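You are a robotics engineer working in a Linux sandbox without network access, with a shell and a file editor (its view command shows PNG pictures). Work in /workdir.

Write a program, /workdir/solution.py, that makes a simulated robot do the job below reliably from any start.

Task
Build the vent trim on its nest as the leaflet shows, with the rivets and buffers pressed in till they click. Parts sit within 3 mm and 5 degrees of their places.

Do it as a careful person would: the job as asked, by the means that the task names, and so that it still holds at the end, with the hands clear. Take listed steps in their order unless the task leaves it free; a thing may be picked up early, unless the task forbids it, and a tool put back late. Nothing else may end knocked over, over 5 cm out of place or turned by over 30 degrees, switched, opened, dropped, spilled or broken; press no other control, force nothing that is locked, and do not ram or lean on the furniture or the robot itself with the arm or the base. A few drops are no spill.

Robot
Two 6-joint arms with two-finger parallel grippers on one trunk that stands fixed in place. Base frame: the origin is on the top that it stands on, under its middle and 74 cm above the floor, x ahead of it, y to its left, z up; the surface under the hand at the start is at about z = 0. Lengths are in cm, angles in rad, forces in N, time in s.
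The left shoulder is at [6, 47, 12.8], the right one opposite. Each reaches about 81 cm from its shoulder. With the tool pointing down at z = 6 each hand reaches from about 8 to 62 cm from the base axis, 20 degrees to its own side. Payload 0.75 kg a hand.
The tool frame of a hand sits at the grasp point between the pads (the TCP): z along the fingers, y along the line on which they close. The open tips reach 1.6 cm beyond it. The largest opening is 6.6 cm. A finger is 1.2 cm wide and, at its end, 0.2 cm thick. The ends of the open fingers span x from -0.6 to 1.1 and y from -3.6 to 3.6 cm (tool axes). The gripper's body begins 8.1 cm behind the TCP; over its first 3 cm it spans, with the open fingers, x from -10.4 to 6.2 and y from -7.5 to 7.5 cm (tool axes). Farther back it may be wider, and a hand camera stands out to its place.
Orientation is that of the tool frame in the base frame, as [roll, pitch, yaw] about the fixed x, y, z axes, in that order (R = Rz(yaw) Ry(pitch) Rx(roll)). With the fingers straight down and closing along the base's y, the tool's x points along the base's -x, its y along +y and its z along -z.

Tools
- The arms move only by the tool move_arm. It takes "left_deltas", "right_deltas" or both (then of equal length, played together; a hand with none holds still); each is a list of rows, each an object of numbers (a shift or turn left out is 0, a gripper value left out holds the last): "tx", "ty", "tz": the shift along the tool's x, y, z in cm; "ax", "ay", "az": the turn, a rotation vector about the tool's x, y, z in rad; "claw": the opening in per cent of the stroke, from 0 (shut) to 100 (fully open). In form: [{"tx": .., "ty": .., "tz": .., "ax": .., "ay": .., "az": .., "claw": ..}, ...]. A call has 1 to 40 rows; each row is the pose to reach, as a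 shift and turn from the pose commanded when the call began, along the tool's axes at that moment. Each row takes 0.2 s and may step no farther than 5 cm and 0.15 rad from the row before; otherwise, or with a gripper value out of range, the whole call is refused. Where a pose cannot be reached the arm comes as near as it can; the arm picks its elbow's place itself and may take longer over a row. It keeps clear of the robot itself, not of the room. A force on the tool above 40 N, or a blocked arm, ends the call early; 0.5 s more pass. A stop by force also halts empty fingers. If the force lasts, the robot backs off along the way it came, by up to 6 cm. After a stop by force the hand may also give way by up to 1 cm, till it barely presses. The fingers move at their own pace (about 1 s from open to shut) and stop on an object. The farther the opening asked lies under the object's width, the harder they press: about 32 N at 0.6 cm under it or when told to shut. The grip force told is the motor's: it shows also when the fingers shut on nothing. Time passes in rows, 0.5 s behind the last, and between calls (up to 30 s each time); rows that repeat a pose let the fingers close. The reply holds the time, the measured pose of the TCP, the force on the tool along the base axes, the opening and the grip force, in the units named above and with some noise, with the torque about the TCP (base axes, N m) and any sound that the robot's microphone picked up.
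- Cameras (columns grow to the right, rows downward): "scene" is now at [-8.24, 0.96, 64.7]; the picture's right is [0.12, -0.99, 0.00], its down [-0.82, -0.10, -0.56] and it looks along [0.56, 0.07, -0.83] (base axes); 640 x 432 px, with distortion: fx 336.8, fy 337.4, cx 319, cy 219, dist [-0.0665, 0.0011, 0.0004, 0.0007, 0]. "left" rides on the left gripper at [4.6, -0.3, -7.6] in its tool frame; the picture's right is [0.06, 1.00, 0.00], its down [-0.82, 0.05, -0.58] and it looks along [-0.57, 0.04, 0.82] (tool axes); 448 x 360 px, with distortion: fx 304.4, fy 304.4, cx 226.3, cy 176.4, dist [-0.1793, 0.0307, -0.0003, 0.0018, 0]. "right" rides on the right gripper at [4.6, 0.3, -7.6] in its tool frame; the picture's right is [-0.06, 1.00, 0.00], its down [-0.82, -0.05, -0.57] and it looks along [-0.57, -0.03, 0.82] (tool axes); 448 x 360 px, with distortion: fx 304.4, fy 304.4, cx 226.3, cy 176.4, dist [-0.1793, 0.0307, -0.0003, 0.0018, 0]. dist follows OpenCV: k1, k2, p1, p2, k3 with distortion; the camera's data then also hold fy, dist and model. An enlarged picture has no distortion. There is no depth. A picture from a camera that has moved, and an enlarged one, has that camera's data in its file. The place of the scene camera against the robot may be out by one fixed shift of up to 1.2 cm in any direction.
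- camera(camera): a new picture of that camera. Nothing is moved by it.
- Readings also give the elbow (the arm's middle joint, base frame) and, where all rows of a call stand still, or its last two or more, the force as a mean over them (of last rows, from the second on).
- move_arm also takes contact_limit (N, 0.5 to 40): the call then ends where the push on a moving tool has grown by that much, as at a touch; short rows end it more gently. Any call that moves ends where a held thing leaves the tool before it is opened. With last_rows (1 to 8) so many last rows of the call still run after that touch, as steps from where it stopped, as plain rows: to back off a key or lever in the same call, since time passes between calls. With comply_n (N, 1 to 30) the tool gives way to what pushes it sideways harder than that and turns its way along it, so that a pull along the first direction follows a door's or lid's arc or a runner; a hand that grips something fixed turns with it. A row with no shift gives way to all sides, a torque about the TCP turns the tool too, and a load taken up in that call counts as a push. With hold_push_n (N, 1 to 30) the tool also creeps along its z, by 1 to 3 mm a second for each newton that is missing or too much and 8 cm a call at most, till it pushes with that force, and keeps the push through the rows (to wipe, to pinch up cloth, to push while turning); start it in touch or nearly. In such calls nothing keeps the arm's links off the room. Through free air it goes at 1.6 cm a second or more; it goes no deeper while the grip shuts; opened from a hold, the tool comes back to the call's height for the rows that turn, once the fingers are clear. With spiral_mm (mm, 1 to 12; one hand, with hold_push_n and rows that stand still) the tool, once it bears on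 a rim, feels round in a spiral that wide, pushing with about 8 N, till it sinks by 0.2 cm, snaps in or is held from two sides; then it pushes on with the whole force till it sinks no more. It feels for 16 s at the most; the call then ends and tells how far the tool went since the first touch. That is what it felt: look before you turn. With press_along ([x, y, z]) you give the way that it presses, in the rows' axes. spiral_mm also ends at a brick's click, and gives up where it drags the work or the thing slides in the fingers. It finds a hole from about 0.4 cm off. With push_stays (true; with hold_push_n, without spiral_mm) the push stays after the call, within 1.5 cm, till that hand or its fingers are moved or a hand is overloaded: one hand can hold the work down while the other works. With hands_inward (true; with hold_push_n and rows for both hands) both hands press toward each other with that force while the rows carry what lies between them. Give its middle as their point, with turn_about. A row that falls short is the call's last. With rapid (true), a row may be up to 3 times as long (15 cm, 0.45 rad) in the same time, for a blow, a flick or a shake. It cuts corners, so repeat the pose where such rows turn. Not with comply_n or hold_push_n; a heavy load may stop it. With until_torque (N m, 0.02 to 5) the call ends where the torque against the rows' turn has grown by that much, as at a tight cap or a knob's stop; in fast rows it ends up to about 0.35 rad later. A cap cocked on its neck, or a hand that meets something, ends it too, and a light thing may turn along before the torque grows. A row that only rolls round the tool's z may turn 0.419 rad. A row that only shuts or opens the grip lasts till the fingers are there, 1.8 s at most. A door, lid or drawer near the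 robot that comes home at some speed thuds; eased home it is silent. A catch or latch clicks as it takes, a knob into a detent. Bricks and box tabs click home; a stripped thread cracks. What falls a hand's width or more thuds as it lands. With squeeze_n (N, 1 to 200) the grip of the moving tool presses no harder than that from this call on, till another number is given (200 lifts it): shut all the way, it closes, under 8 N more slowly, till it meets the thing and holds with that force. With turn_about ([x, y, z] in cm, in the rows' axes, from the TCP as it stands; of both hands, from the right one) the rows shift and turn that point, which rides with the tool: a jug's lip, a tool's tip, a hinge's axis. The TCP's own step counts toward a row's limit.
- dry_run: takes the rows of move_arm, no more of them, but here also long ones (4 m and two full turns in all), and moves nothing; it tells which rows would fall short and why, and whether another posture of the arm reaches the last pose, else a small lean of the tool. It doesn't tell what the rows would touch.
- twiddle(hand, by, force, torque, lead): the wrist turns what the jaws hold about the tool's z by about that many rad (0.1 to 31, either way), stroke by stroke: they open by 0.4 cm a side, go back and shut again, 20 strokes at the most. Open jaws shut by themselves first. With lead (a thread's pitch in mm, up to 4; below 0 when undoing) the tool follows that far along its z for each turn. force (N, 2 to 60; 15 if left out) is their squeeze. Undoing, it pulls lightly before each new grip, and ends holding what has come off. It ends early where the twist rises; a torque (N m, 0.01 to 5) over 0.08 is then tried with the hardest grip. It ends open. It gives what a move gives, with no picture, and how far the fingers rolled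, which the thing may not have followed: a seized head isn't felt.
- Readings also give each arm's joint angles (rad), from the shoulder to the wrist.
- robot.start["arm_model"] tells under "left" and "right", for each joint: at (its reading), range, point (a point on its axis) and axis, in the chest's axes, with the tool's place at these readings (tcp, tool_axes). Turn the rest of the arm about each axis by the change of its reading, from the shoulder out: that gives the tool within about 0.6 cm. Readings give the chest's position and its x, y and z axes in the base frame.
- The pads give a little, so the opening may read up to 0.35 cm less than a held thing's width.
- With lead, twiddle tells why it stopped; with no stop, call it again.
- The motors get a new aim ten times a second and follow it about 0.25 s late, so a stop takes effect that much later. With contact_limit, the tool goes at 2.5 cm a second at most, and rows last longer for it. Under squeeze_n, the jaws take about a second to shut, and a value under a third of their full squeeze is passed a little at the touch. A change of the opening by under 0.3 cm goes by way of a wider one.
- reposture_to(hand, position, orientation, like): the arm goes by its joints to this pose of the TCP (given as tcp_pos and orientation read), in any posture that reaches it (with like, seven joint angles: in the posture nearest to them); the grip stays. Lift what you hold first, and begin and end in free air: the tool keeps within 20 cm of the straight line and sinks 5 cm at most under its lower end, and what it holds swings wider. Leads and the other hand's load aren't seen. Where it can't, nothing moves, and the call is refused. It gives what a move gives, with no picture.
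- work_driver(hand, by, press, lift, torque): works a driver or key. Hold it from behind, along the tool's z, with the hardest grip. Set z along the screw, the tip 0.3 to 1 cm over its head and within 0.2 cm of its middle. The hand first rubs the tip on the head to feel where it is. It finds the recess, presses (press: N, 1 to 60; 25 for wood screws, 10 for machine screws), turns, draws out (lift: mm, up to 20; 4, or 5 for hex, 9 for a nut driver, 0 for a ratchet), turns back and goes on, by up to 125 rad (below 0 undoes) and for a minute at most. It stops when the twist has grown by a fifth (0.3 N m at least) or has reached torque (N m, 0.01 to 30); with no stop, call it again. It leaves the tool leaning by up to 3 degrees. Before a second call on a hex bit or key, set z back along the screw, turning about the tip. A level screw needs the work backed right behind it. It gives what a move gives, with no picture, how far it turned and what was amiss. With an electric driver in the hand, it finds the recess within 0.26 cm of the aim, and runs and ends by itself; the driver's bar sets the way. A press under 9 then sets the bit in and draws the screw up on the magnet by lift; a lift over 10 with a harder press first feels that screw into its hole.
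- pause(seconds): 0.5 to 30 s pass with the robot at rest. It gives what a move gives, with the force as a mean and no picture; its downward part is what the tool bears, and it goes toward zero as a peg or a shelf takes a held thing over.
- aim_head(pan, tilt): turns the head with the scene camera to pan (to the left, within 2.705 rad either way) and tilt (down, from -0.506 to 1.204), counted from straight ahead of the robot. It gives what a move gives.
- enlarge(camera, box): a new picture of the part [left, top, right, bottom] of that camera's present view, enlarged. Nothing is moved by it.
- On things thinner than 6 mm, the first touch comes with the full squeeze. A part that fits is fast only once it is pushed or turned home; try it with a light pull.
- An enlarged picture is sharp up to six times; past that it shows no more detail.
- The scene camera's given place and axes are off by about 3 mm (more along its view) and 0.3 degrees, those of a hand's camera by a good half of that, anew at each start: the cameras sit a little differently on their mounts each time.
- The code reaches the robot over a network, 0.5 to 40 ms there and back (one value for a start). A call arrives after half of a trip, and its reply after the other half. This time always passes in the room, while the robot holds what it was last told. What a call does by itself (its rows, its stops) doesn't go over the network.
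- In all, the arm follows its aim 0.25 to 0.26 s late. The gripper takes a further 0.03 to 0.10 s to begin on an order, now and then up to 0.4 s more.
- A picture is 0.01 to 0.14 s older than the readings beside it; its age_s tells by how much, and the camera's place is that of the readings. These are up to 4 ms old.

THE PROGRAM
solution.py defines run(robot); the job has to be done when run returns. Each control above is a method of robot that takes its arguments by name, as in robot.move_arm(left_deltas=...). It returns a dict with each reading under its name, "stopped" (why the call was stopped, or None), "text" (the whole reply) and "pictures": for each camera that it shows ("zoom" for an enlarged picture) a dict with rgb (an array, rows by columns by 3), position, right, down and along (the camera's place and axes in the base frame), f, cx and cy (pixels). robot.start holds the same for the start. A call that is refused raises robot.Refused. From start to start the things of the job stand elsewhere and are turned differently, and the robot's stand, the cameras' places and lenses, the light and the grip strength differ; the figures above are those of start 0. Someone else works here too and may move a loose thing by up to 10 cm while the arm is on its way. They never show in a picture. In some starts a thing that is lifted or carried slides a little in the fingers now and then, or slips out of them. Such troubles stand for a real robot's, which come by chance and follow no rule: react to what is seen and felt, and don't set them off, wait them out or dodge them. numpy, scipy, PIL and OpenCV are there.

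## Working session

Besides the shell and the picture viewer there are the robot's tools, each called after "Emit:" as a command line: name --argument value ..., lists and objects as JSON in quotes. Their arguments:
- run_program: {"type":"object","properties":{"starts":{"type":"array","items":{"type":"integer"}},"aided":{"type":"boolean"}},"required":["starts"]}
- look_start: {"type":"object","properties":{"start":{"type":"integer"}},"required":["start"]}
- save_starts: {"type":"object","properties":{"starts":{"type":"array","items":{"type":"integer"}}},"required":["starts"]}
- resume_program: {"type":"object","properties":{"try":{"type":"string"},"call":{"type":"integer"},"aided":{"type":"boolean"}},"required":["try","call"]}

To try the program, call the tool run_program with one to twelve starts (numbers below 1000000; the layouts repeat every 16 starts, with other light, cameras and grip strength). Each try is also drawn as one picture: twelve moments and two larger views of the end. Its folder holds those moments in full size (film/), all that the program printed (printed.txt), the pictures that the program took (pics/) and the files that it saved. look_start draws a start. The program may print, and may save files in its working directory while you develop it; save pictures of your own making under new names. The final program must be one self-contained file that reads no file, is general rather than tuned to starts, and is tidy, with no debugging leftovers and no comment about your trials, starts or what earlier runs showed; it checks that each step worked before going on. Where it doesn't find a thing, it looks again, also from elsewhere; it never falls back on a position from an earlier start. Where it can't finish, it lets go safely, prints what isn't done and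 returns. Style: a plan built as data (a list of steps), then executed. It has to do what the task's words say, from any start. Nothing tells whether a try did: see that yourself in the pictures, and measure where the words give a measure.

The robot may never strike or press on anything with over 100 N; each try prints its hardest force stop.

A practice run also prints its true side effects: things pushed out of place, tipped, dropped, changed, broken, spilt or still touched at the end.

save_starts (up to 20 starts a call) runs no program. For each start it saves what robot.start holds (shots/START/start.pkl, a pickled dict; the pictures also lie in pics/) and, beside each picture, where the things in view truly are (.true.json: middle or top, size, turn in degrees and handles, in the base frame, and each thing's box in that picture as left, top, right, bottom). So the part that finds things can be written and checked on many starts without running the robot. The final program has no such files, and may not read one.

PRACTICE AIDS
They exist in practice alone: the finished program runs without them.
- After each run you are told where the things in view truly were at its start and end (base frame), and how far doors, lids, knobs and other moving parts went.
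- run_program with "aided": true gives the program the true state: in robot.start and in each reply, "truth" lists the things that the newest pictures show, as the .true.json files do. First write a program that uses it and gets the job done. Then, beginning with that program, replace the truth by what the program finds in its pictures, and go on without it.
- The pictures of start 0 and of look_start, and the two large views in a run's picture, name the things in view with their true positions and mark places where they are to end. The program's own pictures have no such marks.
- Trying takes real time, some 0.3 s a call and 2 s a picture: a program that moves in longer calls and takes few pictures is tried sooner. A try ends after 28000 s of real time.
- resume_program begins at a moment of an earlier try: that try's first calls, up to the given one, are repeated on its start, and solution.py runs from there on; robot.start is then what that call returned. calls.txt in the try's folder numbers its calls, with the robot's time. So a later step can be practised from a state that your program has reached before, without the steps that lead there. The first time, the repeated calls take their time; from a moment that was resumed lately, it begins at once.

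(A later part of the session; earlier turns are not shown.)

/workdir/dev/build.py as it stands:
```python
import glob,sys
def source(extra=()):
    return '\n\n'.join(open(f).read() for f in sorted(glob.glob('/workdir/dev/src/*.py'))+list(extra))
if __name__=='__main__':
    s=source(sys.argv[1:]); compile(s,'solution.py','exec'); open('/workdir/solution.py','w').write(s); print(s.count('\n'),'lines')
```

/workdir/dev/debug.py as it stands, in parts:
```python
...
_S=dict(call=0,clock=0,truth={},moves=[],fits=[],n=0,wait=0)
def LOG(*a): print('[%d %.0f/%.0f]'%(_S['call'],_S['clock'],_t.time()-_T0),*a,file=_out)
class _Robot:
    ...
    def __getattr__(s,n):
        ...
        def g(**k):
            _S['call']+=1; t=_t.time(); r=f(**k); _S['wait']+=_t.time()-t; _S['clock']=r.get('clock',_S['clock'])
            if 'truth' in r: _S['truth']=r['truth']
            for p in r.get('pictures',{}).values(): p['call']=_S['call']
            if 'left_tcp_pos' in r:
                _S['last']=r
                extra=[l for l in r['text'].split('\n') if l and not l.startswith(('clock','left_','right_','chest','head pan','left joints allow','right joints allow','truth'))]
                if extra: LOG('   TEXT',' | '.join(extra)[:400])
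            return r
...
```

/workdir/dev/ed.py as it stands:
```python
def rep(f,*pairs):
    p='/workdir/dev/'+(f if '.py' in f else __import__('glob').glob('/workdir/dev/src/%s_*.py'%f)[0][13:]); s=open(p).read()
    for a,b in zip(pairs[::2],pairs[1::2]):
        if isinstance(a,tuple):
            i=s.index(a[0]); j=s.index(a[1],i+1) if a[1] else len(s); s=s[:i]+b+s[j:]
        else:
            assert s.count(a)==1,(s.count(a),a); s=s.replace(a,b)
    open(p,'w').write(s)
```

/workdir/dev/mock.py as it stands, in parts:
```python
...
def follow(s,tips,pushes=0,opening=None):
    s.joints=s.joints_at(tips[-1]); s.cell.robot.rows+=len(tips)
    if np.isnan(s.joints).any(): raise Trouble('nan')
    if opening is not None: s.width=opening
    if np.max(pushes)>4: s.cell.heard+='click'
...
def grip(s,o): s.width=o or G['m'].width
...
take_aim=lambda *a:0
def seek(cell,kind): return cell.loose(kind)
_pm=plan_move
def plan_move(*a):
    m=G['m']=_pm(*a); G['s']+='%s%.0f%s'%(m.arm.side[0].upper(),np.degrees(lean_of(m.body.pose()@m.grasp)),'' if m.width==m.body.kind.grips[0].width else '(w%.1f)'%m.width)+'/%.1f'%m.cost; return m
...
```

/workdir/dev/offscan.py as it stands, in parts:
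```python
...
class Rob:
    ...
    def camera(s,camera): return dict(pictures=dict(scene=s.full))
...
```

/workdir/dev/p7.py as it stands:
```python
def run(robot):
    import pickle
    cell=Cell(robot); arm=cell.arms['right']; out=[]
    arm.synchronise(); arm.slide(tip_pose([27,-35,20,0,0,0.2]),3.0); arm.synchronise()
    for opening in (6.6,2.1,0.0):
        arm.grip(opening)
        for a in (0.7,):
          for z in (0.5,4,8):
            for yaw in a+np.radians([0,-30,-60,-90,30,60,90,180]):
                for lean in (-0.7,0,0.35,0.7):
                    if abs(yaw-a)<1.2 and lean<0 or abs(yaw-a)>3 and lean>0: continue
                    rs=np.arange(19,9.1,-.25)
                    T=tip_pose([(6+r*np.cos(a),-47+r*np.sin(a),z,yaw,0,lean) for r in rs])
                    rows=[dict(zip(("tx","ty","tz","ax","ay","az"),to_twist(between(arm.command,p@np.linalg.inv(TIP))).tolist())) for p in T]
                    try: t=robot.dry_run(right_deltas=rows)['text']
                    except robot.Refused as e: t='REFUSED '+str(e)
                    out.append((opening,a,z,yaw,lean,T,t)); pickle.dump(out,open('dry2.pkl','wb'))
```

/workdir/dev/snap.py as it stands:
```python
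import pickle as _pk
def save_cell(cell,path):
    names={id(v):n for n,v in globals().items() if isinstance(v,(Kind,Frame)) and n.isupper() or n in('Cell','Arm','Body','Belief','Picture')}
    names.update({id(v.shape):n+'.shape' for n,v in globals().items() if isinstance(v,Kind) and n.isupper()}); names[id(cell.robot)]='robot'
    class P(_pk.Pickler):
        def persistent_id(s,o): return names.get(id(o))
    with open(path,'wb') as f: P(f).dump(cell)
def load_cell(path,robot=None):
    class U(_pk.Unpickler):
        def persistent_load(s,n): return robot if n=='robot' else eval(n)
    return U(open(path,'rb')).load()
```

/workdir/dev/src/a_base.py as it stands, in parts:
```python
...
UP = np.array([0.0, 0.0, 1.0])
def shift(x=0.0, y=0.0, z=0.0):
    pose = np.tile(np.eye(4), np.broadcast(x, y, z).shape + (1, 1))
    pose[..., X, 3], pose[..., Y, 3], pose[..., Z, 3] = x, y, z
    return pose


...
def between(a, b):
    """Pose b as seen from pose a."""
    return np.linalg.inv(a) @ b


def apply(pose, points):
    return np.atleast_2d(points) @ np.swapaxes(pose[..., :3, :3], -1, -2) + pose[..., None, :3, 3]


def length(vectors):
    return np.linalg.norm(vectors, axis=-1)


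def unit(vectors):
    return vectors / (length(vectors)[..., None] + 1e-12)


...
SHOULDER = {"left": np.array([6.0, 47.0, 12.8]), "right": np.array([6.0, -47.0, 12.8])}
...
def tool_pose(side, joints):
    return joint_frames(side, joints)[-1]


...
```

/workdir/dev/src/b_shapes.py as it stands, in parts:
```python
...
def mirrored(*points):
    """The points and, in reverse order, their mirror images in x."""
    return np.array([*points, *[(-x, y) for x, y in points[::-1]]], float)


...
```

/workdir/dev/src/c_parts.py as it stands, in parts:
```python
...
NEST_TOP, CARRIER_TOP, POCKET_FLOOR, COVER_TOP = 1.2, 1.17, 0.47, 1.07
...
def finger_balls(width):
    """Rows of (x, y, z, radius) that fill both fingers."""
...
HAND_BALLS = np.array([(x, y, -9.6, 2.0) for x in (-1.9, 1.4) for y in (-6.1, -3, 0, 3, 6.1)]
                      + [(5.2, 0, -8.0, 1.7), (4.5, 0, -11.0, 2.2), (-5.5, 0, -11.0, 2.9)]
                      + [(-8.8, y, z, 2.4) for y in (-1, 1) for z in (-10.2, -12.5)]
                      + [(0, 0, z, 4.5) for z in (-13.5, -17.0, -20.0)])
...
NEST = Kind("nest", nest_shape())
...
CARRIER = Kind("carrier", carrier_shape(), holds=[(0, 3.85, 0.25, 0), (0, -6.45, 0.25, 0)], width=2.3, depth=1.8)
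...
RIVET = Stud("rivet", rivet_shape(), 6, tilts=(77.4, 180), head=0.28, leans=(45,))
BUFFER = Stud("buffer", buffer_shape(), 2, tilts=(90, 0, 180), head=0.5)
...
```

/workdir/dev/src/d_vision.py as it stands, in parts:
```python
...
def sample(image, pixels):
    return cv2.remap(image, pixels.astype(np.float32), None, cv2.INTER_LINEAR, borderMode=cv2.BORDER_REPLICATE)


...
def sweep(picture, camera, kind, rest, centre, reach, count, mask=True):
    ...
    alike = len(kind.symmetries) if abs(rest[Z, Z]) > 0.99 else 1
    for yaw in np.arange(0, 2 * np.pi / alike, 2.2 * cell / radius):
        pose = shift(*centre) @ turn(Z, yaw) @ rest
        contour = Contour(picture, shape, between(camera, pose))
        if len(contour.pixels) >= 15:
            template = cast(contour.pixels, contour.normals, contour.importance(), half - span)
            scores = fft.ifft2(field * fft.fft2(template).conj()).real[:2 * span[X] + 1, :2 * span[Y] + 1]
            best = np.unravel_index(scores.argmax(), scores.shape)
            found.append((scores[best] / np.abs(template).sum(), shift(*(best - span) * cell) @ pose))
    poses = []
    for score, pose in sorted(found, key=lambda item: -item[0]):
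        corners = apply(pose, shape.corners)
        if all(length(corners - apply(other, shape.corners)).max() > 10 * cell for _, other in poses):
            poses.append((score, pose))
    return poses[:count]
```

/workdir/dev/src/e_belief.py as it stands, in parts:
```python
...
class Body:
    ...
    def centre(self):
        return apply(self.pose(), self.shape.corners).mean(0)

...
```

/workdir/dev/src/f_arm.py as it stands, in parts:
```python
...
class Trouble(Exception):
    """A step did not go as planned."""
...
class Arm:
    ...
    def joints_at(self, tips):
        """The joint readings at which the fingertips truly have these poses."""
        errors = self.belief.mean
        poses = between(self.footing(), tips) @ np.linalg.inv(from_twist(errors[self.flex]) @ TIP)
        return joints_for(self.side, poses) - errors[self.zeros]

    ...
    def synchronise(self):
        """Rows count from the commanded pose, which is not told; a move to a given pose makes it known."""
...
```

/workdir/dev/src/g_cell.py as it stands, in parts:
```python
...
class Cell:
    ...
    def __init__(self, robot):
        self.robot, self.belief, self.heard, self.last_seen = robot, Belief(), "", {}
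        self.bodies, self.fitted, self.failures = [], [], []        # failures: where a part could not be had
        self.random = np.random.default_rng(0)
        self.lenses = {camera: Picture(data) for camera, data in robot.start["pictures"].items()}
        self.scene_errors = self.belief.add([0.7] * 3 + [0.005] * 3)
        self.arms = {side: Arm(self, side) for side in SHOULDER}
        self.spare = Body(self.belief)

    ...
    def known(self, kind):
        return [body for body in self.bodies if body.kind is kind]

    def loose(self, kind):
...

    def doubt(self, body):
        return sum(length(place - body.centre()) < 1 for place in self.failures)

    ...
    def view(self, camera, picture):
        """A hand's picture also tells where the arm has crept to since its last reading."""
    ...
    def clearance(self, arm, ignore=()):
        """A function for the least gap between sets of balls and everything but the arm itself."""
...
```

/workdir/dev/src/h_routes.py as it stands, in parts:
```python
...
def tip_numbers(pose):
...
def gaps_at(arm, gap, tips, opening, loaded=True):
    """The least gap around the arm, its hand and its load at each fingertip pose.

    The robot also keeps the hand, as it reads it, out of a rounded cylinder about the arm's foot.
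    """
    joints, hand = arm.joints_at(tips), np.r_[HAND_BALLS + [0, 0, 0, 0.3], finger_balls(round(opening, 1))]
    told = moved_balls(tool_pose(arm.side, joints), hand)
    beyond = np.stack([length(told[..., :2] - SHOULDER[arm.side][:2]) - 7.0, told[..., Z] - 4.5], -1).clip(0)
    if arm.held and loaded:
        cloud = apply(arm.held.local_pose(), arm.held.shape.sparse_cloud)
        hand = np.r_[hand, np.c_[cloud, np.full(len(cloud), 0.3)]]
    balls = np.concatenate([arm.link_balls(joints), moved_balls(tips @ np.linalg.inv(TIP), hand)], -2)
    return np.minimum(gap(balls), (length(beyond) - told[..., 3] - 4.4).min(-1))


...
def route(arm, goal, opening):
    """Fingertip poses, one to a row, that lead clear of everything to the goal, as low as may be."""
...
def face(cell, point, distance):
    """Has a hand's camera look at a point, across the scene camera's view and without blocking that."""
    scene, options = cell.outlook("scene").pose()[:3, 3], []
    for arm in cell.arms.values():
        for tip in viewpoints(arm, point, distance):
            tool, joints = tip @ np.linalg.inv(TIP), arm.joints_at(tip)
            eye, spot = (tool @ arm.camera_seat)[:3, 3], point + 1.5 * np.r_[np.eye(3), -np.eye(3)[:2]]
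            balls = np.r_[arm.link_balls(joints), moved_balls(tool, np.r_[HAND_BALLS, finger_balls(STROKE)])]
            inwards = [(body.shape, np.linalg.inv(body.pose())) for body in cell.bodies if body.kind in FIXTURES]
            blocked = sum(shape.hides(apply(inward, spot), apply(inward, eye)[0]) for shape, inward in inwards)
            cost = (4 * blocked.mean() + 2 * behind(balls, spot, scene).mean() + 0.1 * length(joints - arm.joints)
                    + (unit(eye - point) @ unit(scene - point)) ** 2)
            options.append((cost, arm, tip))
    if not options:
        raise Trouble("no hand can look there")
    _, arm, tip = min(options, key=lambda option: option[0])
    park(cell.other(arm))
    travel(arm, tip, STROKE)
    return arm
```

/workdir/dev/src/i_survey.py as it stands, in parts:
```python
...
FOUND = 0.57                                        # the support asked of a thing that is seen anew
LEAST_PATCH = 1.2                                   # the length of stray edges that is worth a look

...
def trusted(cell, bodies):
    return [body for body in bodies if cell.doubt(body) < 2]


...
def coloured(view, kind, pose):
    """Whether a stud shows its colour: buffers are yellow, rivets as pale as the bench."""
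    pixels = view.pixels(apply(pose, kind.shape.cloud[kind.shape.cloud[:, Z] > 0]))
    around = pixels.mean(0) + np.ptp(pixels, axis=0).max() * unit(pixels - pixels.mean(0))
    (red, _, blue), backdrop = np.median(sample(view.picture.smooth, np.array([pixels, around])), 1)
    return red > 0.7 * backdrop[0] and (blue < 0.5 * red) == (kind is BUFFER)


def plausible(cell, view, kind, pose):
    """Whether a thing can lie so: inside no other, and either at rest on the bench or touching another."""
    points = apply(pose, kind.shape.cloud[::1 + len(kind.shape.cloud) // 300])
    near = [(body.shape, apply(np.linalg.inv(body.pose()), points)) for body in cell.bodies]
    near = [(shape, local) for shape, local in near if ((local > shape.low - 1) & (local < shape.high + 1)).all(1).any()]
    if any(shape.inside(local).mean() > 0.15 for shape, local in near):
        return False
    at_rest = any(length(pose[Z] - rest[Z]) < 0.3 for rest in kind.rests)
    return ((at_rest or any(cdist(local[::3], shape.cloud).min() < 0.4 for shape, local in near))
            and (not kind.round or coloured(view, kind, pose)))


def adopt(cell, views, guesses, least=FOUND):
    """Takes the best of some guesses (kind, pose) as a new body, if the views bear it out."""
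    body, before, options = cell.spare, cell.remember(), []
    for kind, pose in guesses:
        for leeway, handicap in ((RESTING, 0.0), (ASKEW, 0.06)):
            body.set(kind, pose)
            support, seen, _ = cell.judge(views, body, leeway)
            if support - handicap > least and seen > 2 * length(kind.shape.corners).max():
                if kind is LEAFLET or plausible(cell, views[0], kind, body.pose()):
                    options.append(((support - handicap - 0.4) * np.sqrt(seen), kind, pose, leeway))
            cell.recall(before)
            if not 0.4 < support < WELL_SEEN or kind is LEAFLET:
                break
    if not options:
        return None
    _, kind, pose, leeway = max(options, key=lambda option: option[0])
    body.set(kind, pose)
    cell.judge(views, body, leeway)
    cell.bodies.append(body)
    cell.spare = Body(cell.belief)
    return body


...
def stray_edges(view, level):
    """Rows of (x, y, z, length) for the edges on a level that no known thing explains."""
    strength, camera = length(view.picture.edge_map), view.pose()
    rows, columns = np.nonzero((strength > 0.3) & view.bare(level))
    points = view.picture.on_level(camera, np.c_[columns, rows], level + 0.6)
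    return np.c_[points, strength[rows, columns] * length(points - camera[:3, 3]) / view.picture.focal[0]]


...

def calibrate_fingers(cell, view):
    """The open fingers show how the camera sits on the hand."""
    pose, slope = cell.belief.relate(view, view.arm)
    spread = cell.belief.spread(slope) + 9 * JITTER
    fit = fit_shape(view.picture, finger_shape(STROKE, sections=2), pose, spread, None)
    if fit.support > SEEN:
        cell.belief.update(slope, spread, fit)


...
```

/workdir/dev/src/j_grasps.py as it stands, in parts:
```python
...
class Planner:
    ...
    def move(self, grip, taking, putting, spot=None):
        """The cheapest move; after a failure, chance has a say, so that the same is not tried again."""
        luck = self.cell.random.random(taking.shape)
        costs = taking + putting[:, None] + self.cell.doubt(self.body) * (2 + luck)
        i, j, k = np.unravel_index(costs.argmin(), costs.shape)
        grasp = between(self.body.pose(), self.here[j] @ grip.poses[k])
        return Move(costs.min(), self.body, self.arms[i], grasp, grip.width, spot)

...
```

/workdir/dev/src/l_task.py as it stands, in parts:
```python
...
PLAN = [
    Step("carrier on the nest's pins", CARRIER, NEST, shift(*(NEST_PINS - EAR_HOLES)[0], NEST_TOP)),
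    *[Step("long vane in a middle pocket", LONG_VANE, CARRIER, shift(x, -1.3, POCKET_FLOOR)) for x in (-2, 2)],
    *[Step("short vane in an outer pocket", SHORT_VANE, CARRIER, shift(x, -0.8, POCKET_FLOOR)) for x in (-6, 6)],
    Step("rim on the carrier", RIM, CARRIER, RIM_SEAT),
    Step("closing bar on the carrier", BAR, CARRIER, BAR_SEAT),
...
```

```bash
cd /workdir/dev; export OMP_NUM_THREADS=1 OPENBLAS_NUM_THREADS=1; cat > t.py <<'E'
from ed import rep
rep('d','scores[best] / np.abs(template).sum()','scores[best] / max(np.abs(template).sum(), 1e-6)')
rep('h',('    """The least gap around the arm, its hand','    if arm.held and loaded'),'''    """The least gap around the arm, its hand and its load at each fingertip pose.

    The robot also keeps the hand, as it reads it, out of a ball about the arm's foot.
    """
    joints, hand = arm.joints_at(tips), np.r_[HAND_BALLS + [0, 0, 0, 0.3], finger_balls(round(opening, 1))]
    told = apply(tool_pose(arm.side, joints), hand[:, :3]) - SHOULDER[arm.side] + 7.2 * UP
    allowed = (length(told) - hand[:, 3] - np.where(np.arange(len(hand)) < len(HAND_BALLS), 8.2, 12.0)).min(-1)
''','(length(beyond) - told[..., 3] - 4.4).min(-1))','allowed)',
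'''    arm.synchronise()
    arm.follow(route(''','''    arm.synchronise()
    if opening is not None and opening < arm.width - 1:
        arm.grip(opening)
    arm.follow(route(''',
'''                    + (unit(eye - point) @ unit(scene - point)) ** 2)''','''                    + (unit(eye - point) @ unit(scene - point)) ** 2 + min(cell.doubt(point), 1) * cell.random.random())''')
rep('g','''    def doubt(self, body):
        return sum(length(place - body.centre()) < 1 for place in self.failures)''','''    def doubt(self, point):
        return sum(length(place - point) < 1 for place in self.failures)''',
'''        self.random = np.random.default_rng(0)
''','''        self.random, self.wide_searches = np.random.default_rng(0), 0
''')
rep('j','self.cell.doubt(self.body)','self.cell.doubt(self.body.centre())')
rep('i','cell.doubt(body) < 2','cell.doubt(body.centre()) < 2',
'''LEAST_PATCH = 1.2 ''','''MOST_WIDE_SEARCHES = 60
LEAST_PATCH = 1.2 ''',
('    (red, _, blue), backdrop','\n\ndef plausible'),'''    own, backdrop = sample(view.picture.smooth, np.array([pixels, around]))
    yellow = np.median(own[:, 2]) < 0.5 * np.median(own[:, 0])
    return np.percentile(own[:, 0], 80) > 0.7 * np.median(backdrop[:, 0]) and yellow == (kind is BUFFER)
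''','def plausible(cell, view, kind, pose):','def plausible(cell, views, kind, pose):',
'coloured(view, kind, pose)))\n','any(coloured(view, kind, pose) for view in views)))\n','plausible(cell, views[0], kind','plausible(cell, views, kind',
'''    return np.c_[points, strength[rows, columns] * length(points - camera[:3, 3]) / view.picture.focal[0]]''',
'''    distance = length(points - camera[:3, 3])
    return np.c_[points, strength[rows, columns] * distance / view.picture.focal[0]][distance < 2.3 * camera[Z, 3]]''',
('def seek(cell','\n\ndef calibrate_fingers'),'''def searches(cell, kind, leads):
    """Ever wider searches for a kind of part, beginning at some poses where one may be."""
    nest, levels = cell.known(NEST)[0].pose(), np.cumsum([0, NEST_TOP, CARRIER_TOP, COVER_TOP])
    for pose in leads:
        yield partial(inspect, cell, kind, pose, 3.0, levels if length(between(nest, pose)[:2, 3]) < 19 else [0.0])
    yield partial(overview, cell, kind)
    origin = (leads + [nest])[0][:3, 3]
    bench = sorted(np.array(list(product(range(10, 71, 15), range(-60, 61, 20), [0.5]))),
                   key=lambda point: length(point - origin))
    work = sorted(nest @ shift(*mirrored((10, 4), (10, -4), (3.5, 4), (3.5, -4)).T, 2.5),
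                  key=lambda pose: length(pose[:3, 3] - origin))
    combs = [partial(comb, cell, kind, point) for point in bench]
    for search in combs[:4] + [partial(inspect, cell, kind, pose, 4.5, levels[1:]) for pose in work] + combs[4:]:
        if not cell.loose(kind) and cell.wide_searches < MOST_WIDE_SEARCHES:
            cell.wide_searches += 1
            yield search


def seek(cell, kind):
    """The loose parts of a kind, which are searched for if none is known that can be trusted."""
    leads = [body.pose() for body in cell.loose(kind)]
    if kind in cell.last_seen:
        leads.append(cell.last_seen.pop(kind))
    for search in searches(cell, kind, leads):
        if trusted(cell, cell.loose(kind)):
            break
        with suppress(Trouble):
            search()
    if not cell.loose(kind):
        raise Trouble(f"no {kind.name} is to be found")
    return cell.loose(kind)
''')
rep('debug.py',"            _S['call']+=1;","            if _t.time()-_T0>_CAP or _S['call']>1500: raise SystemError('cap')\n            _S['call']+=1;","def LOG(","_CAP=3600\ndef LOG(")
E
python3 t.py; cat mock.py; python3 build.py snap.py debug.py; cat > t.py <<'E'
from lib import *
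cell=load_cell('../runs/019_start62/snap/568.pkl')
st=PLAN[11]; t=time.time(); m=plan_move(cell,cell.loose(RIVET),cell.known(CARRIER)[0].pose()@st.seat)
g=m.body.pose()@m.grasp; print(m.cost,m.arm.side,m.width,tip_numbers(g),m.spot,time.time()-t)
gap=cell.clearance(m.arm,[m.body,*cell.arms.values()])
for z in (0,1.8,3.5,7): print(z,gaps_at(m.arm,gap,(shift(z=z)@g)[None],m.width+1.4))
E
python3 t.py
```

```text
exec(open('/workdir/dev/lib.py').read())
class R:
    def __init__(s,i): s.start=pickle.load(open('/workdir/shots/%d/start.pkl'%i,'rb')); s.rows=0
def follow(s,tips,pushes=0,opening=None):
    s.joints=s.joints_at(tips[-1]); s.cell.robot.rows+=len(tips)
    if np.isnan(s.joints).any(): raise Trouble('nan')
    if opening is not None: s.width=opening
    if np.max(pushes)>4: s.cell.heard+='click'
Arm.follow=follow
G={}
def grip(s,o): s.width=o or G['m'].width
Arm.grip=grip
Cell.track=lambda *a,**k:1
Arm.synchronise=lambda s:0
take_aim=lambda *a:0
def seek(cell,kind): return cell.loose(kind)
_pm=plan_move
def plan_move(*a):
    m=G['m']=_pm(*a); G['s']+='%s%.0f%s'%(m.arm.side[0].upper(),np.degrees(lean_of(m.body.pose()@m.grasp)),'' if m.width==m.body.kind.grips[0].width else '(w%.1f)'%m.width)+'/%.1f'%m.cost; return m
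LF={0:(3,17,0),1:(2,15,-.08),2:(0,19.4,0),3:(0,18,-.1),4:(0,21,0),5:(-4,15,.03),6:(-2,21,0),7:(1,21,0),8:(0,20,.05),9:(-4,19,0),10:(-3,21,0),11:(0,18,0),12:(0,17,0),13:(1,17,-.12),14:(1,21,0),15:(-3,19,0)}
NP={1:(37,-4),3:(37,-4),8:(37,-9)}
def make(i):
    cell=Cell(R(i)); TR=json.load(open('/workdir/shots/%d/pics/000_scene.true.json'%i))['things']
    def add(k,T): b=Body(cell.belief); b.set(k,T); cell.bodies.append(b); return b
    for t in TR:
        k=next(v for n,v in KINDS.items() if t['name'].endswith(n)); T=turn(Z,np.radians(t['yaw']-(90 if k.round else 0)))@resting(k.shape,np.radians(t['tilt'] if k.round else 0))
        c=apply(T,(k.shape.low+k.shape.high)/2)[0]; add(k,shift(*(t['centre'][:2]-c[:2]))@T)
    N=cell.known(HOLDER)[0].pose()@shift(-30,-5) if i not in NP else shift(*NP[i])@turn(Z,-np.pi/2)
    cell.fitted.append(add(NEST,N)); add(LEAFLET,N@shift(*LF[i][:2])@turn(Z,LF[i][2])); return cell
if __name__=='__main__':
  for i in sys.argv[1:]:
    if i.isdigit(): cell=make(int(i))
    else: cell=load_cell(i,R(0))
    t0=time.time(); G['s']=''
    if len(cell.loose(RIVET))>6: cell.bodies.remove(cell.loose(RIVET)[5])
    for a in cell.arms.values(): park(a)
    for st in PLAN[len(cell.fitted)-1:]:
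        if not cell.loose(st.kind): G['s']+=' -'; continue
        G['s']+=' '+st.kind.name[:2]
        try:
            for _ in range(6):
                if advance(cell,st): break
            else: raise Trouble('loop')
        except Trouble as e:
            b=next((a.held for a in cell.arms.values() if a.held),cell.loose(st.kind)[0])
            G['s']+='[%s @%s]'%(e,b.pose()[:2,3].round()); b.set(b.kind,st.seat,cell.known(st.base)[0]); cell.fitted.append(b)
            for a in cell.arms.values(): a.held=None
    print(i,G['s'],'rows',cell.robot.rows,'%.0fs'%(time.time()-t0),flush=True)
2157 lines
14.932408830553658 right 0.7 [ 16.393 -38.351   0.992   1.285  -0.221   0.524] [[  0.109  -0.866   0.488  28.32 ]
 [  0.189   0.5     0.845 -23.447]
 [ -0.976   0.      0.218   0.683]
 [  0.      0.      0.      1.   ]] 6.823266983032227
0 [0.202]
1.8 [0.121]
3.5 [-0.017]
7 [0.122]
```

```bash
cd /workdir/dev; export OMP_NUM_THREADS=1 OPENBLAS_NUM_THREADS=1; nohup nice -n 19 python3 mock.py $(for n in $(seq 32 47); do ls ../runs/*start$n/cell1.pkl | tail -1; done) > mock.txt 2>&1 &
```

```text
(no output)
```

Emit:
run_program --starts '[70,77,78,67,69,71,75,76]' --aided true

```text
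start 70: the program ran to its end; ended at 1118 s after 807 calls; force stops 0; side effects: none; picture: runs/021_start70/film.png
truly, at the start (base frame, cm): trim carrier middle [25.0, 41.3, 0.9], turned -99.0 degrees; red rim middle [51.4, 41.8, 0.6], turned 12.0 degrees; closing bar middle [20.3, 15.0, 0.6], turned -87.0 degrees; short vane middle [5.9, -10.3, 0.8], turned -105.0 degrees; long vane middle [25.7, -39.8, 0.8], turned 116.0 degrees; long vane middle [8.5, -28.8, 0.8], turned 41.0 degrees; short vane middle [60.4, -32.9, 0.8], turned -9.0 degrees; push rivet middle [48.4, -2.5, 0.5], turned -138.0 degrees; push rivet middle [27.0, -17.4, 0.5], turned 84.0 degrees; push rivet middle [53.8, -33.3, 0.5], turned -85.0 degrees; push rivet middle [21.2, -27.0, 0.5], turned -128.0 degrees; push rivet middle [49.9, -40.9, 0.5], turned 128.0 degrees; push rivet middle [49.4, -18.7, 0.5], turned -148.0 degrees; rubber buffer middle [22.3, -3.6, 1.2], turned 141.0 degrees; rubber buffer middle [22.2, -20.1, 1.2], turned 110.0 degrees; rivet holder middle [42.0, -29.0, 0.8], turned -90.0 degrees
truly, at the end (base frame, cm): trim carrier middle [37.2, 1.0, 2.1], turned -90.0 degrees; red rim middle [35.8, 0.9, 3.0], turned -90.0 degrees; closing bar middle [41.0, 1.0, 3.0], turned 90.0 degrees; short vane middle [36.4, 6.9, 2.5], turned -90.0 degrees; long vane middle [35.9, -1.0, 2.5], turned -90.0 degrees; long vane middle [35.9, 2.9, 2.5], turned 90.0 degrees; short vane middle [36.4, -5.0, 2.5], turned -90.0 degrees; push rivet middle [41.0, 5.0, 2.8], turned 35.0 degrees; push rivet middle [40.4, -9.3, 2.8], turned -153.0 degrees; push rivet middle [41.0, -3.0, 2.8], turned -175.0 degrees; push rivet middle [30.8, 4.9, 2.8], turned 94.0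 degrees; push rivet middle [30.8, -3.1, 2.8], turned -158.0 degrees; push rivet middle [40.4, 11.3, 2.8], turned 161.0 degrees; rubber buffer middle [43.6, 7.0, 2.5], turned -103.0 degrees; rubber buffer middle [43.6, -5.0, 2.5], turned -37.0 degrees; rivet holder middle [42.0, -29.0, 0.8], turned -90.0 degrees
long vane in a middle pocket: the long vane is not where it should be

start 77: the program ran to its end; ended at 1018 s after 738 calls; force stops 0; side effects: none; picture: runs/021_start77/film.png
truly, at the start (base frame, cm): trim carrier middle [12.8, 20.5, 0.9], turned 21.0 degrees; red rim middle [58.5, 21.5, 0.6], turned -15.0 degrees; closing bar middle [16.0, -3.7, 0.6], turned -172.0 degrees; short vane middle [15.5, -14.6, 0.8], turned 95.0 degrees; long vane middle [32.1, -39.8, 0.8], turned -34.0 degrees; long vane middle [31.3, -51.9, 0.8], turned 77.0 degrees; short vane middle [51.4, -53.3, 0.8], turned 19.0 degrees; push rivet middle [23.2, -20.8, 0.5], turned 21.0 degrees; push rivet middle [13.7, -22.7, 0.5], turned 100.0 degrees; push rivet middle [20.4, -32.8, 0.5], turned -152.0 degrees; push rivet middle [33.9, -58.2, 0.5], turned -135.0 degrees; push rivet middle [24.5, -29.2, 0.5], turned 94.0 degrees; rubber buffer middle [29.8, -30.4, 1.2], turned -8.0 degrees; rubber buffer middle [25.5, -43.6, 1.2], turned 65.0 degrees; rivet holder middle [42.0, -39.0, 0.8], turned -90.0 degrees
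truly, at the end (base frame, cm): trim carrier middle [37.2, -9.0, 2.1], turned -90.0 degrees; red rim middle [35.9, -9.1, 3.0], turned -90.0 degrees; closing bar middle [41.0, -9.0, 3.0], turned -90.0 degrees; short vane middle [36.4, -15.0, 2.5], turned 90.0 degrees; long vane middle [35.9, -11.0, 2.5], turned 90.0 degrees; long vane middle [35.9, -7.0, 2.5], turned -90.0 degrees; short vane middle [36.4, -3.1, 2.5], turned 90.0 degrees; push rivet middle [40.4, 1.3, 2.8], turned -168.0 degrees; push rivet middle [30.8, -13.0, 2.8], turned -175.0 degrees; push rivet middle [30.8, -5.0, 2.8], turned 84.0 degrees; push rivet middle [41.0, -13.0, 2.8], turned -177.0 degrees; push rivet middle [41.0, -5.0, 2.8], turned -168.0 degrees; push rivet middle [40.4, -19.3, 2.8], turned -156.0 degrees; rubber buffer middle [43.6, -15.0, 2.5], turned -23.0 degrees; rubber buffer middle [43.6, -3.0, 2.5], turned -21.0 degrees; rivet holder middle [42.0, -39.0, 0.8], turned -90.0 degrees

start 78: the program ran to its end; ended at 1343 s after 1501 calls; force stops 0; side effects: none; picture: runs/021_start78/film.png
truly, at the start (base frame, cm): trim carrier middle [5.0, 24.8, 0.9], turned 160.0 degrees; red rim middle [57.9, 29.7, 0.6], turned -85.0 degrees; closing bar middle [13.9, -1.6, 0.6], turned -89.0 degrees; short vane middle [48.5, -12.2, 0.8], turned 0.0 degrees; long vane middle [47.2, -37.0, 0.8], turned -167.0 degrees; long vane middle [4.2, -16.4, 0.8], turned -110.0 degrees; short vane middle [23.8, -46.9, 0.8], turned 35.0 degrees; push rivet middle [14.8, -21.0, 0.5], turned 157.0 degrees; push rivet middle [40.6, -52.7, 0.5], turned -96.0 degrees; push rivet middle [15.3, -38.6, 0.5], turned 78.0 degrees; push rivet middle [21.3, -33.2, 0.5],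 turned -168.0 degrees; push rivet middle [32.7, -21.6, 1.4], turned 34.0 degrees; push rivet middle [44.4, -4.9, 0.5], turned 144.0 degrees; rubber buffer middle [59.4, -42.6, 1.2], turned 112.0 degrees; rubber buffer middle [34.6, -47.5, 1.2], turned 97.0 degrees; rivet holder middle [37.0, -34.0, 0.8], turned -90.0 degrees
truly, at the end (base frame, cm): trim carrier middle [32.2, -4.0, 2.1], turned -90.0 degrees; red rim middle [57.9, 29.7, 0.6], turned -85.0 degrees; closing bar middle [13.9, -1.6, 0.6], turned -89.0 degrees; short vane middle [31.3, 1.9, 2.5], turned -90.0 degrees; long vane middle [30.8, -2.1, 2.5], turned 90.0 degrees; long vane middle [30.9, -6.0, 2.5], turned -90.0 degrees; short vane middle [23.8, -46.9, 0.8], turned 35.0 degrees; push rivet middle [14.8, -21.0, 0.5], turned 157.0 degrees; push rivet middle [40.6, -52.7, 0.5], turned -96.0 degrees; push rivet middle [15.3, -38.6, 0.5], turned 78.0 degrees; push rivet middle [21.3, -33.2, 0.5], turned -168.0 degrees; push rivet middle [32.7, -21.6, 1.4], turned 34.0 degrees; push rivet middle [44.4, -4.9, 0.5], turned 144.0 degrees; rubber buffer middle [59.4, -42.6, 1.2], turned 112.0 degrees; rubber buffer middle [34.6, -47.5, 1.2], turned 97.0 degrees; rivet holder middle [37.0, -34.0, 0.8], turned -90.0 degrees
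carrier on the nest's pins: the carrier does not go into its seat
short vane in an outer pocket: no short vane is to be found
short vane in an outer pocket: the short vane is not where it should be
short vane in an outer pocket: no short vane is to be found
short vane in an outer pocket: no short vane is to be found
short vane in an outer pocket: no short vane is to be found
short vane in an outer pocket: no short vane is to be found
short vane in an outer pocket: no short vane is to be found
short vane in an outer pocket: no short vane is to be found
short vane in an outer pocket: no short vane is to be found
CRASH 1098, in enlarge
    return self.view(camera, Picture(self.robot.enlarge(camera=camera, box=frame)["pictures"]["zoom"]))
                                     ~~~~~~~~~~~~~~~~~~^^^^^^^^^^^^^^^^^^^^^^^^^^
  File "solution.py", line 2058, in g
    if _t.time()-_T0>_CAP or _S['call']>1500: raise SystemError('cap')
                                              ^^^^^^^^^^^^^^^^^^^^^^^^
SystemError: cap

start 67: the program ran to its end; ended at 1016 s after 810 calls; force stops 0; side effects: none; picture: runs/021_start67/film.png
truly, at the start (base frame, cm): trim carrier middle [26.7, 42.3, 0.9], turned -75.0 degrees; red rim middle [52.5, 33.8, 0.6], turned -115.0 degrees; closing bar middle [21.1, 7.8, 0.6], turned -94.0 degrees; short vane middle [29.3, -23.8, 0.8], turned -156.0 degrees; long vane middle [27.8, -37.4, 0.8], turned 44.0 degrees; long vane middle [51.1, 1.5, 0.8], turned -12.0 degrees; short vane middle [39.1, -48.1, 0.8], turned -117.0 degrees; push rivet middle [9.7, -23.2, 0.5], turned 156.0 degrees; push rivet middle [56.9, -31.8, 0.5], turned -112.0 degrees; push rivet middle [27.2, -16.5, 0.5], turned -113.0 degrees; push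 rivet middle [9.9, -18.0, 0.5], turned 136.0 degrees; push rivet middle [38.1, -21.6, 0.5], turned -37.0 degrees; push rivet middle [20.3, -10.8, 0.5], turned 30.0 degrees; rubber buffer middle [11.7, -11.9, 1.2], turned -167.0 degrees; rubber buffer middle [17.7, -17.5, 1.2], turned -158.0 degrees; rivet holder middle [41.7, -28.2, 0.8], turned -103.0 degrees
truly, at the end (base frame, cm): trim carrier middle [34.8, 9.8, 3.2], turned -84.0 degrees; red rim middle [52.5, 33.8, 0.6], turned -115.0 degrees; closing bar middle [21.1, 7.8, 0.6], turned -94.0 degrees; short vane middle [29.3, -23.8, 0.8], turned -156.0 degrees; long vane middle [27.8, -37.4, 0.8], turned 44.0 degrees; long vane middle [51.1, 1.5, 0.8], turned -12.0 degrees; short vane middle [39.1, -48.1, 0.8], turned -117.0 degrees; push rivet middle [9.7, -23.2, 0.5], turned 156.0 degrees; push rivet middle [56.9, -31.8, 0.5], turned -112.0 degrees; push rivet middle [27.2, -16.5, 0.5], turned -113.0 degrees; push rivet middle [9.9, -18.0, 0.5], turned 136.0 degrees; push rivet middle [38.1, -21.6, 0.5], turned -37.0 degrees; push rivet middle [20.3, -10.8, 0.5], turned 30.0 degrees; rubber buffer middle [11.7, -11.9, 1.2], turned -167.0 degrees; rubber buffer middle [17.7, -17.5, 1.2], turned -158.0 degrees; rivet holder middle [41.7, -28.2, 0.8], turned -103.0 degrees
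carrier on the nest's pins: stopped in row 14 (left hand): the held thing left the tool; the commanded pose is now the measured one
carrier on the nest's pins: no carrier is to be found
carrier on the nest's pins: no carrier is to be found
carrier on the nest's pins: no carrier is to be found
carrier on the nest's pins: no carrier is to be found
carrier on the nest's pins: no carrier is to be found
carrier on the nest's pins: no carrier is to be found
carrier on the nest's pins: no carrier is to be found
carrier on the nest's pins: no carrier is to be found
carrier on the nest's pins: no carrier is to be found
carrier on the nest's pins: no carrier is to be found
carrier on the nest's pins: no carrier is to be found
carrier on the nest's pins: no carrier is to be found
carrier on the nest's pins: no carrier is to be found
Not done: carrier on the nest's pins
Not done: long vane in a middle pocket
Not done: long vane in a middle pocket
Not done: short vane in an outer pocket
Not done: short vane in an outer pocket
Not done: rim on the carrier
Not done: closing bar on the carrier
Not done: rivet in the rim
Not done: rivet in the rim
Not done: rivet in the rim
Not done: rivet in the rim
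Not done: rivet in the closing bar
Not done: rivet in the closing bar
Not done: buffer in a tab
Not done: buffer in a tab

start 69: the program ran to its end; ended at 1158 s after 824 calls; force stops 0; side effects: none; picture: runs/021_start69/film.png
truly, at the start (base frame, cm): trim carrier middle [25.7, 35.9, 0.9], turned -85.0 degrees; red rim middle [48.5, 38.2, 0.6], turned -173.0 degrees; closing bar middle [12.8, -3.7, 0.6], turned -63.0 degrees; short vane middle [13.4, 8.9, 0.8], turned -112.0 degrees; long vane middle [60.1, -25.5, 0.8], turned -140.0 degrees; long vane middle [27.7, -21.8, 0.8], turned -83.0 degrees; short vane middle [31.1, -43.9, 0.8], turned -112.0 degrees; push rivet middle [32.8, -29.5, 0.5], turned -73.0 degrees; push rivet middle [23.6, -11.3, 0.5], turned -136.0 degrees; push rivet middle [15.8, -21.7, 0.5], turned 103.0 degrees; push rivet middle [18.9, -15.8, 0.5], turned -42.0 degrees; push rivet middle [48.9, -39.0, 0.5], turned 28.0 degrees; push rivet middle [48.6, -9.1, 0.5], turned -33.0 degrees; rubber buffer middle [50.7, 1.0, 0.8], turned -132.0 degrees; rubber buffer middle [29.2, -33.4, 1.2], turned 46.0 degrees; rivet holder middle [42.0, -29.0, 0.8], turned -90.0 degrees
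truly, at the end (base frame, cm): trim carrier middle [37.2, 1.0, 2.1], turned -90.0 degrees; red rim middle [35.8, 0.9, 3.0], turned -90.0 degrees; closing bar middle [40.9, 1.0, 3.0], turned -90.0 degrees; short vane middle [36.4, 7.0, 2.5], turned 90.0 degrees; long vane middle [35.9, -1.0, 2.5], turned 90.0 degrees; long vane middle [35.8, 2.9, 2.5], turned 90.0 degrees; short vane middle [36.3, -5.0, 2.5], turned 90.0 degrees; push rivet middle [41.0, 5.0, 2.8], turned -176.0 degrees; push rivet middle [30.8, -3.0, 2.8], turned 93.0 degrees; push rivet middle [40.4, -9.3, 2.8], turned -176.0 degrees; push rivet middle [40.4, 11.3, 2.8], turned 129.0 degrees; push rivet middle [30.8, 5.0, 2.8], turned 116.0 degrees; push rivet middle [41.0, -3.0, 2.8], turned 155.0 degrees; rubber buffer middle [43.6, 7.0, 2.5], turned -27.0 degrees; rubber buffer middle [43.6, -5.0, 2.5], turned 104.0 degrees; rivet holder middle [42.0, -29.0, 0.8], turned -90.0 degrees
carrier on the nest's pins: the carrier is not where it should be

start 71: the program ran to its end; ended at 1237 s after 863 calls; force stops 0; side effects: none; picture: runs/021_start71/film.png
truly, at the start (base frame, cm): trim carrier middle [11.9, 24.7, 0.9], turned 76.0 degrees; red rim middle [50.9, 51.3, 0.6], turned -97.0 degrees; closing bar middle [49.9, 9.7, 0.6], turned 74.0 degrees; short vane middle [9.5, -6.1, 0.8], turned 173.0 degrees; long vane middle [28.2, -32.1, 0.8], turned 118.0 degrees; long vane middle [28.4, -20.0, 0.8], turned -39.0 degrees; short vane middle [12.1, 4.3, 0.8], turned -84.0 degrees; push rivet middle [36.6, -36.0, 0.5], turned -13.0 degrees; push rivet middle [11.5, -27.0, 0.5], turned 76.0 degrees; push rivet middle [67.2, -21.8, 0.5], turned -109.0 degrees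; push rivet middle [46.0, -38.3, 0.5], turned -87.0 degrees; push rivet middle [52.6, -12.8, 0.5], turned -168.0 degrees; push rivet middle [14.0, -12.8, 0.5], turned -156.0 degrees; rubber buffer middle [53.5, -1.7, 1.2], turned -176.0 degrees; rubber buffer middle [53.8, -33.0, 1.2], turned -49.0 degrees; rivet holder middle [42.0, -19.0, 0.8], turned -90.0 degrees
truly, at the end (base frame, cm): trim carrier middle [37.2, 11.0, 2.1], turned -90.0 degrees; red rim middle [35.9, 11.0, 3.0], turned -90.0 degrees; closing bar middle [41.0, 11.1, 3.0], turned 90.0 degrees; short vane middle [36.4, 5.1, 2.5], turned -90.0 degrees; long vane middle [35.9, 9.0, 2.5], turned -90.0 degrees; long vane middle [35.9, 13.0, 2.5], turned 90.0 degrees; short vane middle [36.4, 17.0, 2.5], turned -90.0 degrees; push rivet middle [30.8, 7.0, 2.8], turned -176.0 degrees; push rivet middle [30.8, 15.0, 2.8], turned -151.0 degrees; push rivet middle [41.0, 7.0, 2.8], turned 168.0 degrees; push rivet middle [40.4, 21.3, 2.8], turned -9.0 degrees; push rivet middle [41.0, 15.0, 2.8], turned 17.0 degrees; push rivet middle [40.4, 0.7, 2.8], turned -176.0 degrees; rubber buffer middle [43.6, 17.0, 2.5], turned 116.0 degrees; rubber buffer middle [43.6, 5.0, 2.5], turned 107.0 degrees; rivet holder middle [42.0, -19.0, 0.8], turned -90.0 degrees

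start 75: the program ran to its end; ended at 1150 s after 796 calls; force stops 0; side effects: none; picture: runs/021_start75/film.png
truly, at the start (base frame, cm): trim carrier middle [25.1, 37.0, 0.9], turned 115.0 degrees; red rim middle [47.3, 39.5, 0.6], turned 96.0 degrees; closing bar middle [19.0, 10.1, 0.6], turned -111.0 degrees; short vane middle [33.5, -23.1, 0.8], turned 180.0 degrees; long vane middle [27.1, -39.6, 0.8], turned 141.0 degrees; long vane middle [26.2, -23.0, 0.8], turned -47.0 degrees; short vane middle [17.5, -7.3, 0.8], turned -24.0 degrees; push rivet middle [13.7, -17.1, 0.5], turned -50.0 degrees; push rivet middle [8.7, -30.2, 0.5], turned 97.0 degrees; push rivet middle [49.2, -16.5, 0.5], turned 49.0 degrees; push rivet middle [44.0, -19.0, 0.5], turned -84.0 degrees; push rivet middle [23.4, -9.1, 0.5], turned -2.0 degrees; push rivet middle [50.2, -22.1, 0.5], turned 10.0 degrees; rubber buffer middle [32.6, -30.6, 1.2], turned -7.0 degrees; rubber buffer middle [39.7, -41.3, 1.2], turned -77.0 degrees; rivet holder middle [42.0, -29.0, 0.8], turned -90.0 degrees
truly, at the end (base frame, cm): trim carrier middle [37.2, 1.0, 2.1], turned -90.0 degrees; red rim middle [35.8, 0.9, 3.0], turned -90.0 degrees; closing bar middle [40.9, 1.0, 3.0], turned 90.0 degrees; short vane middle [36.3, -5.0, 2.5], turned -90.0 degrees; long vane middle [35.9, -1.0, 2.5], turned -90.0 degrees; long vane middle [35.9, 3.0, 2.5], turned 90.0 degrees; short vane middle [36.4, 7.0, 2.5], turned 90.0 degrees; push rivet middle [30.8, 5.0, 2.8], turned 122.0 degrees; push rivet middle [30.8, -3.0, 2.8], turned -176.0 degrees; push rivet middle [41.0, -3.0, 2.8], turned -156.0 degrees; push rivet middle [41.0, 5.0, 2.8], turned -130.0 degrees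; push rivet middle [40.4, 11.3, 2.8], turned 164.0 degrees; push rivet middle [40.4, -9.3, 2.8], turned -177.0 degrees; rubber buffer middle [43.6, 7.0, 2.5], turned 92.0 degrees; rubber buffer middle [43.6, -5.0, 2.5], turned -14.0 degrees; rivet holder middle [42.0, -29.0, 0.8], turned -90.0 degrees
rim on the carrier: the rim is not where it should be

start 76: the program ran to its end; ended at 1205 s after 875 calls; force stops 0; side effects: none; picture: runs/021_start76/film.png
truly, at the start (base frame, cm): trim carrier middle [24.7, 38.8, 0.9], turned 70.0 degrees; red rim middle [46.0, 38.4, 0.6], turned -86.0 degrees; closing bar middle [15.0, -16.8, 0.6], turned -102.0 degrees; short vane middle [7.0, -31.5, 0.8], turned -7.0 degrees; long vane middle [36.8, -45.2, 0.8], turned 34.0 degrees; long vane middle [22.9, -17.8, 0.8], turned 5.0 degrees; short vane middle [28.4, -18.7, 0.8], turned 23.0 degrees; push rivet middle [23.2, -4.9, 0.5], turned 58.0 degrees; push rivet middle [60.0, -26.2, 0.5], turned 111.0 degrees; push rivet middle [46.6, -7.3, 1.1], turned 139.0 degrees; push rivet middle [60.0, -31.4, 0.5], turned -145.0 degrees; push rivet middle [49.7, 13.3, 0.5], turned -114.0 degrees; push rivet middle [48.5, -17.2, 0.5], turned -100.0 degrees; rubber buffer middle [67.2, -33.1, 1.2], turned 137.0 degrees; rubber buffer middle [34.1, -32.9, 1.2], turned 158.0 degrees; leaflet middle [62.6, 0.7, 13.3], turned -92.0 degrees
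truly, at the end (base frame, cm): trim carrier middle [37.2, 1.0, 2.1], turned -90.0 degrees; red rim middle [35.9, 0.9, 3.0], turned -90.0 degrees; closing bar middle [40.9, 1.0, 3.0], turned 90.0 degrees; short vane middle [36.3, -5.1, 2.5], turned 90.0 degrees; long vane middle [35.9, -1.0, 2.5], turned -90.0 degrees; long vane middle [35.9, 3.0, 2.5], turned 90.0 degrees; short vane middle [36.3, 7.0, 2.5], turned 90.0 degrees; push rivet middle [40.4, -9.3, 2.8], turned -153.0 degrees; push rivet middle [41.0, -3.0, 2.8], turned -154.0 degrees; push rivet middle [41.0, 5.0, 2.8], turned -138.0 degrees; push rivet middle [40.4, 11.3, 2.8], turned -26.0 degrees; push rivet middle [30.8, 5.0, 2.8], turned 79.0 degrees; push rivet middle [30.8, -3.0, 2.8], turned 95.0 degrees; rubber buffer middle [43.6, 7.0, 2.5], turned 152.0 degrees; rubber buffer middle [43.6, -5.0, 2.5], turned -142.0 degrees; rivet holder middle [42.0, -29.0, 0.8], turned -90.0 degrees
```

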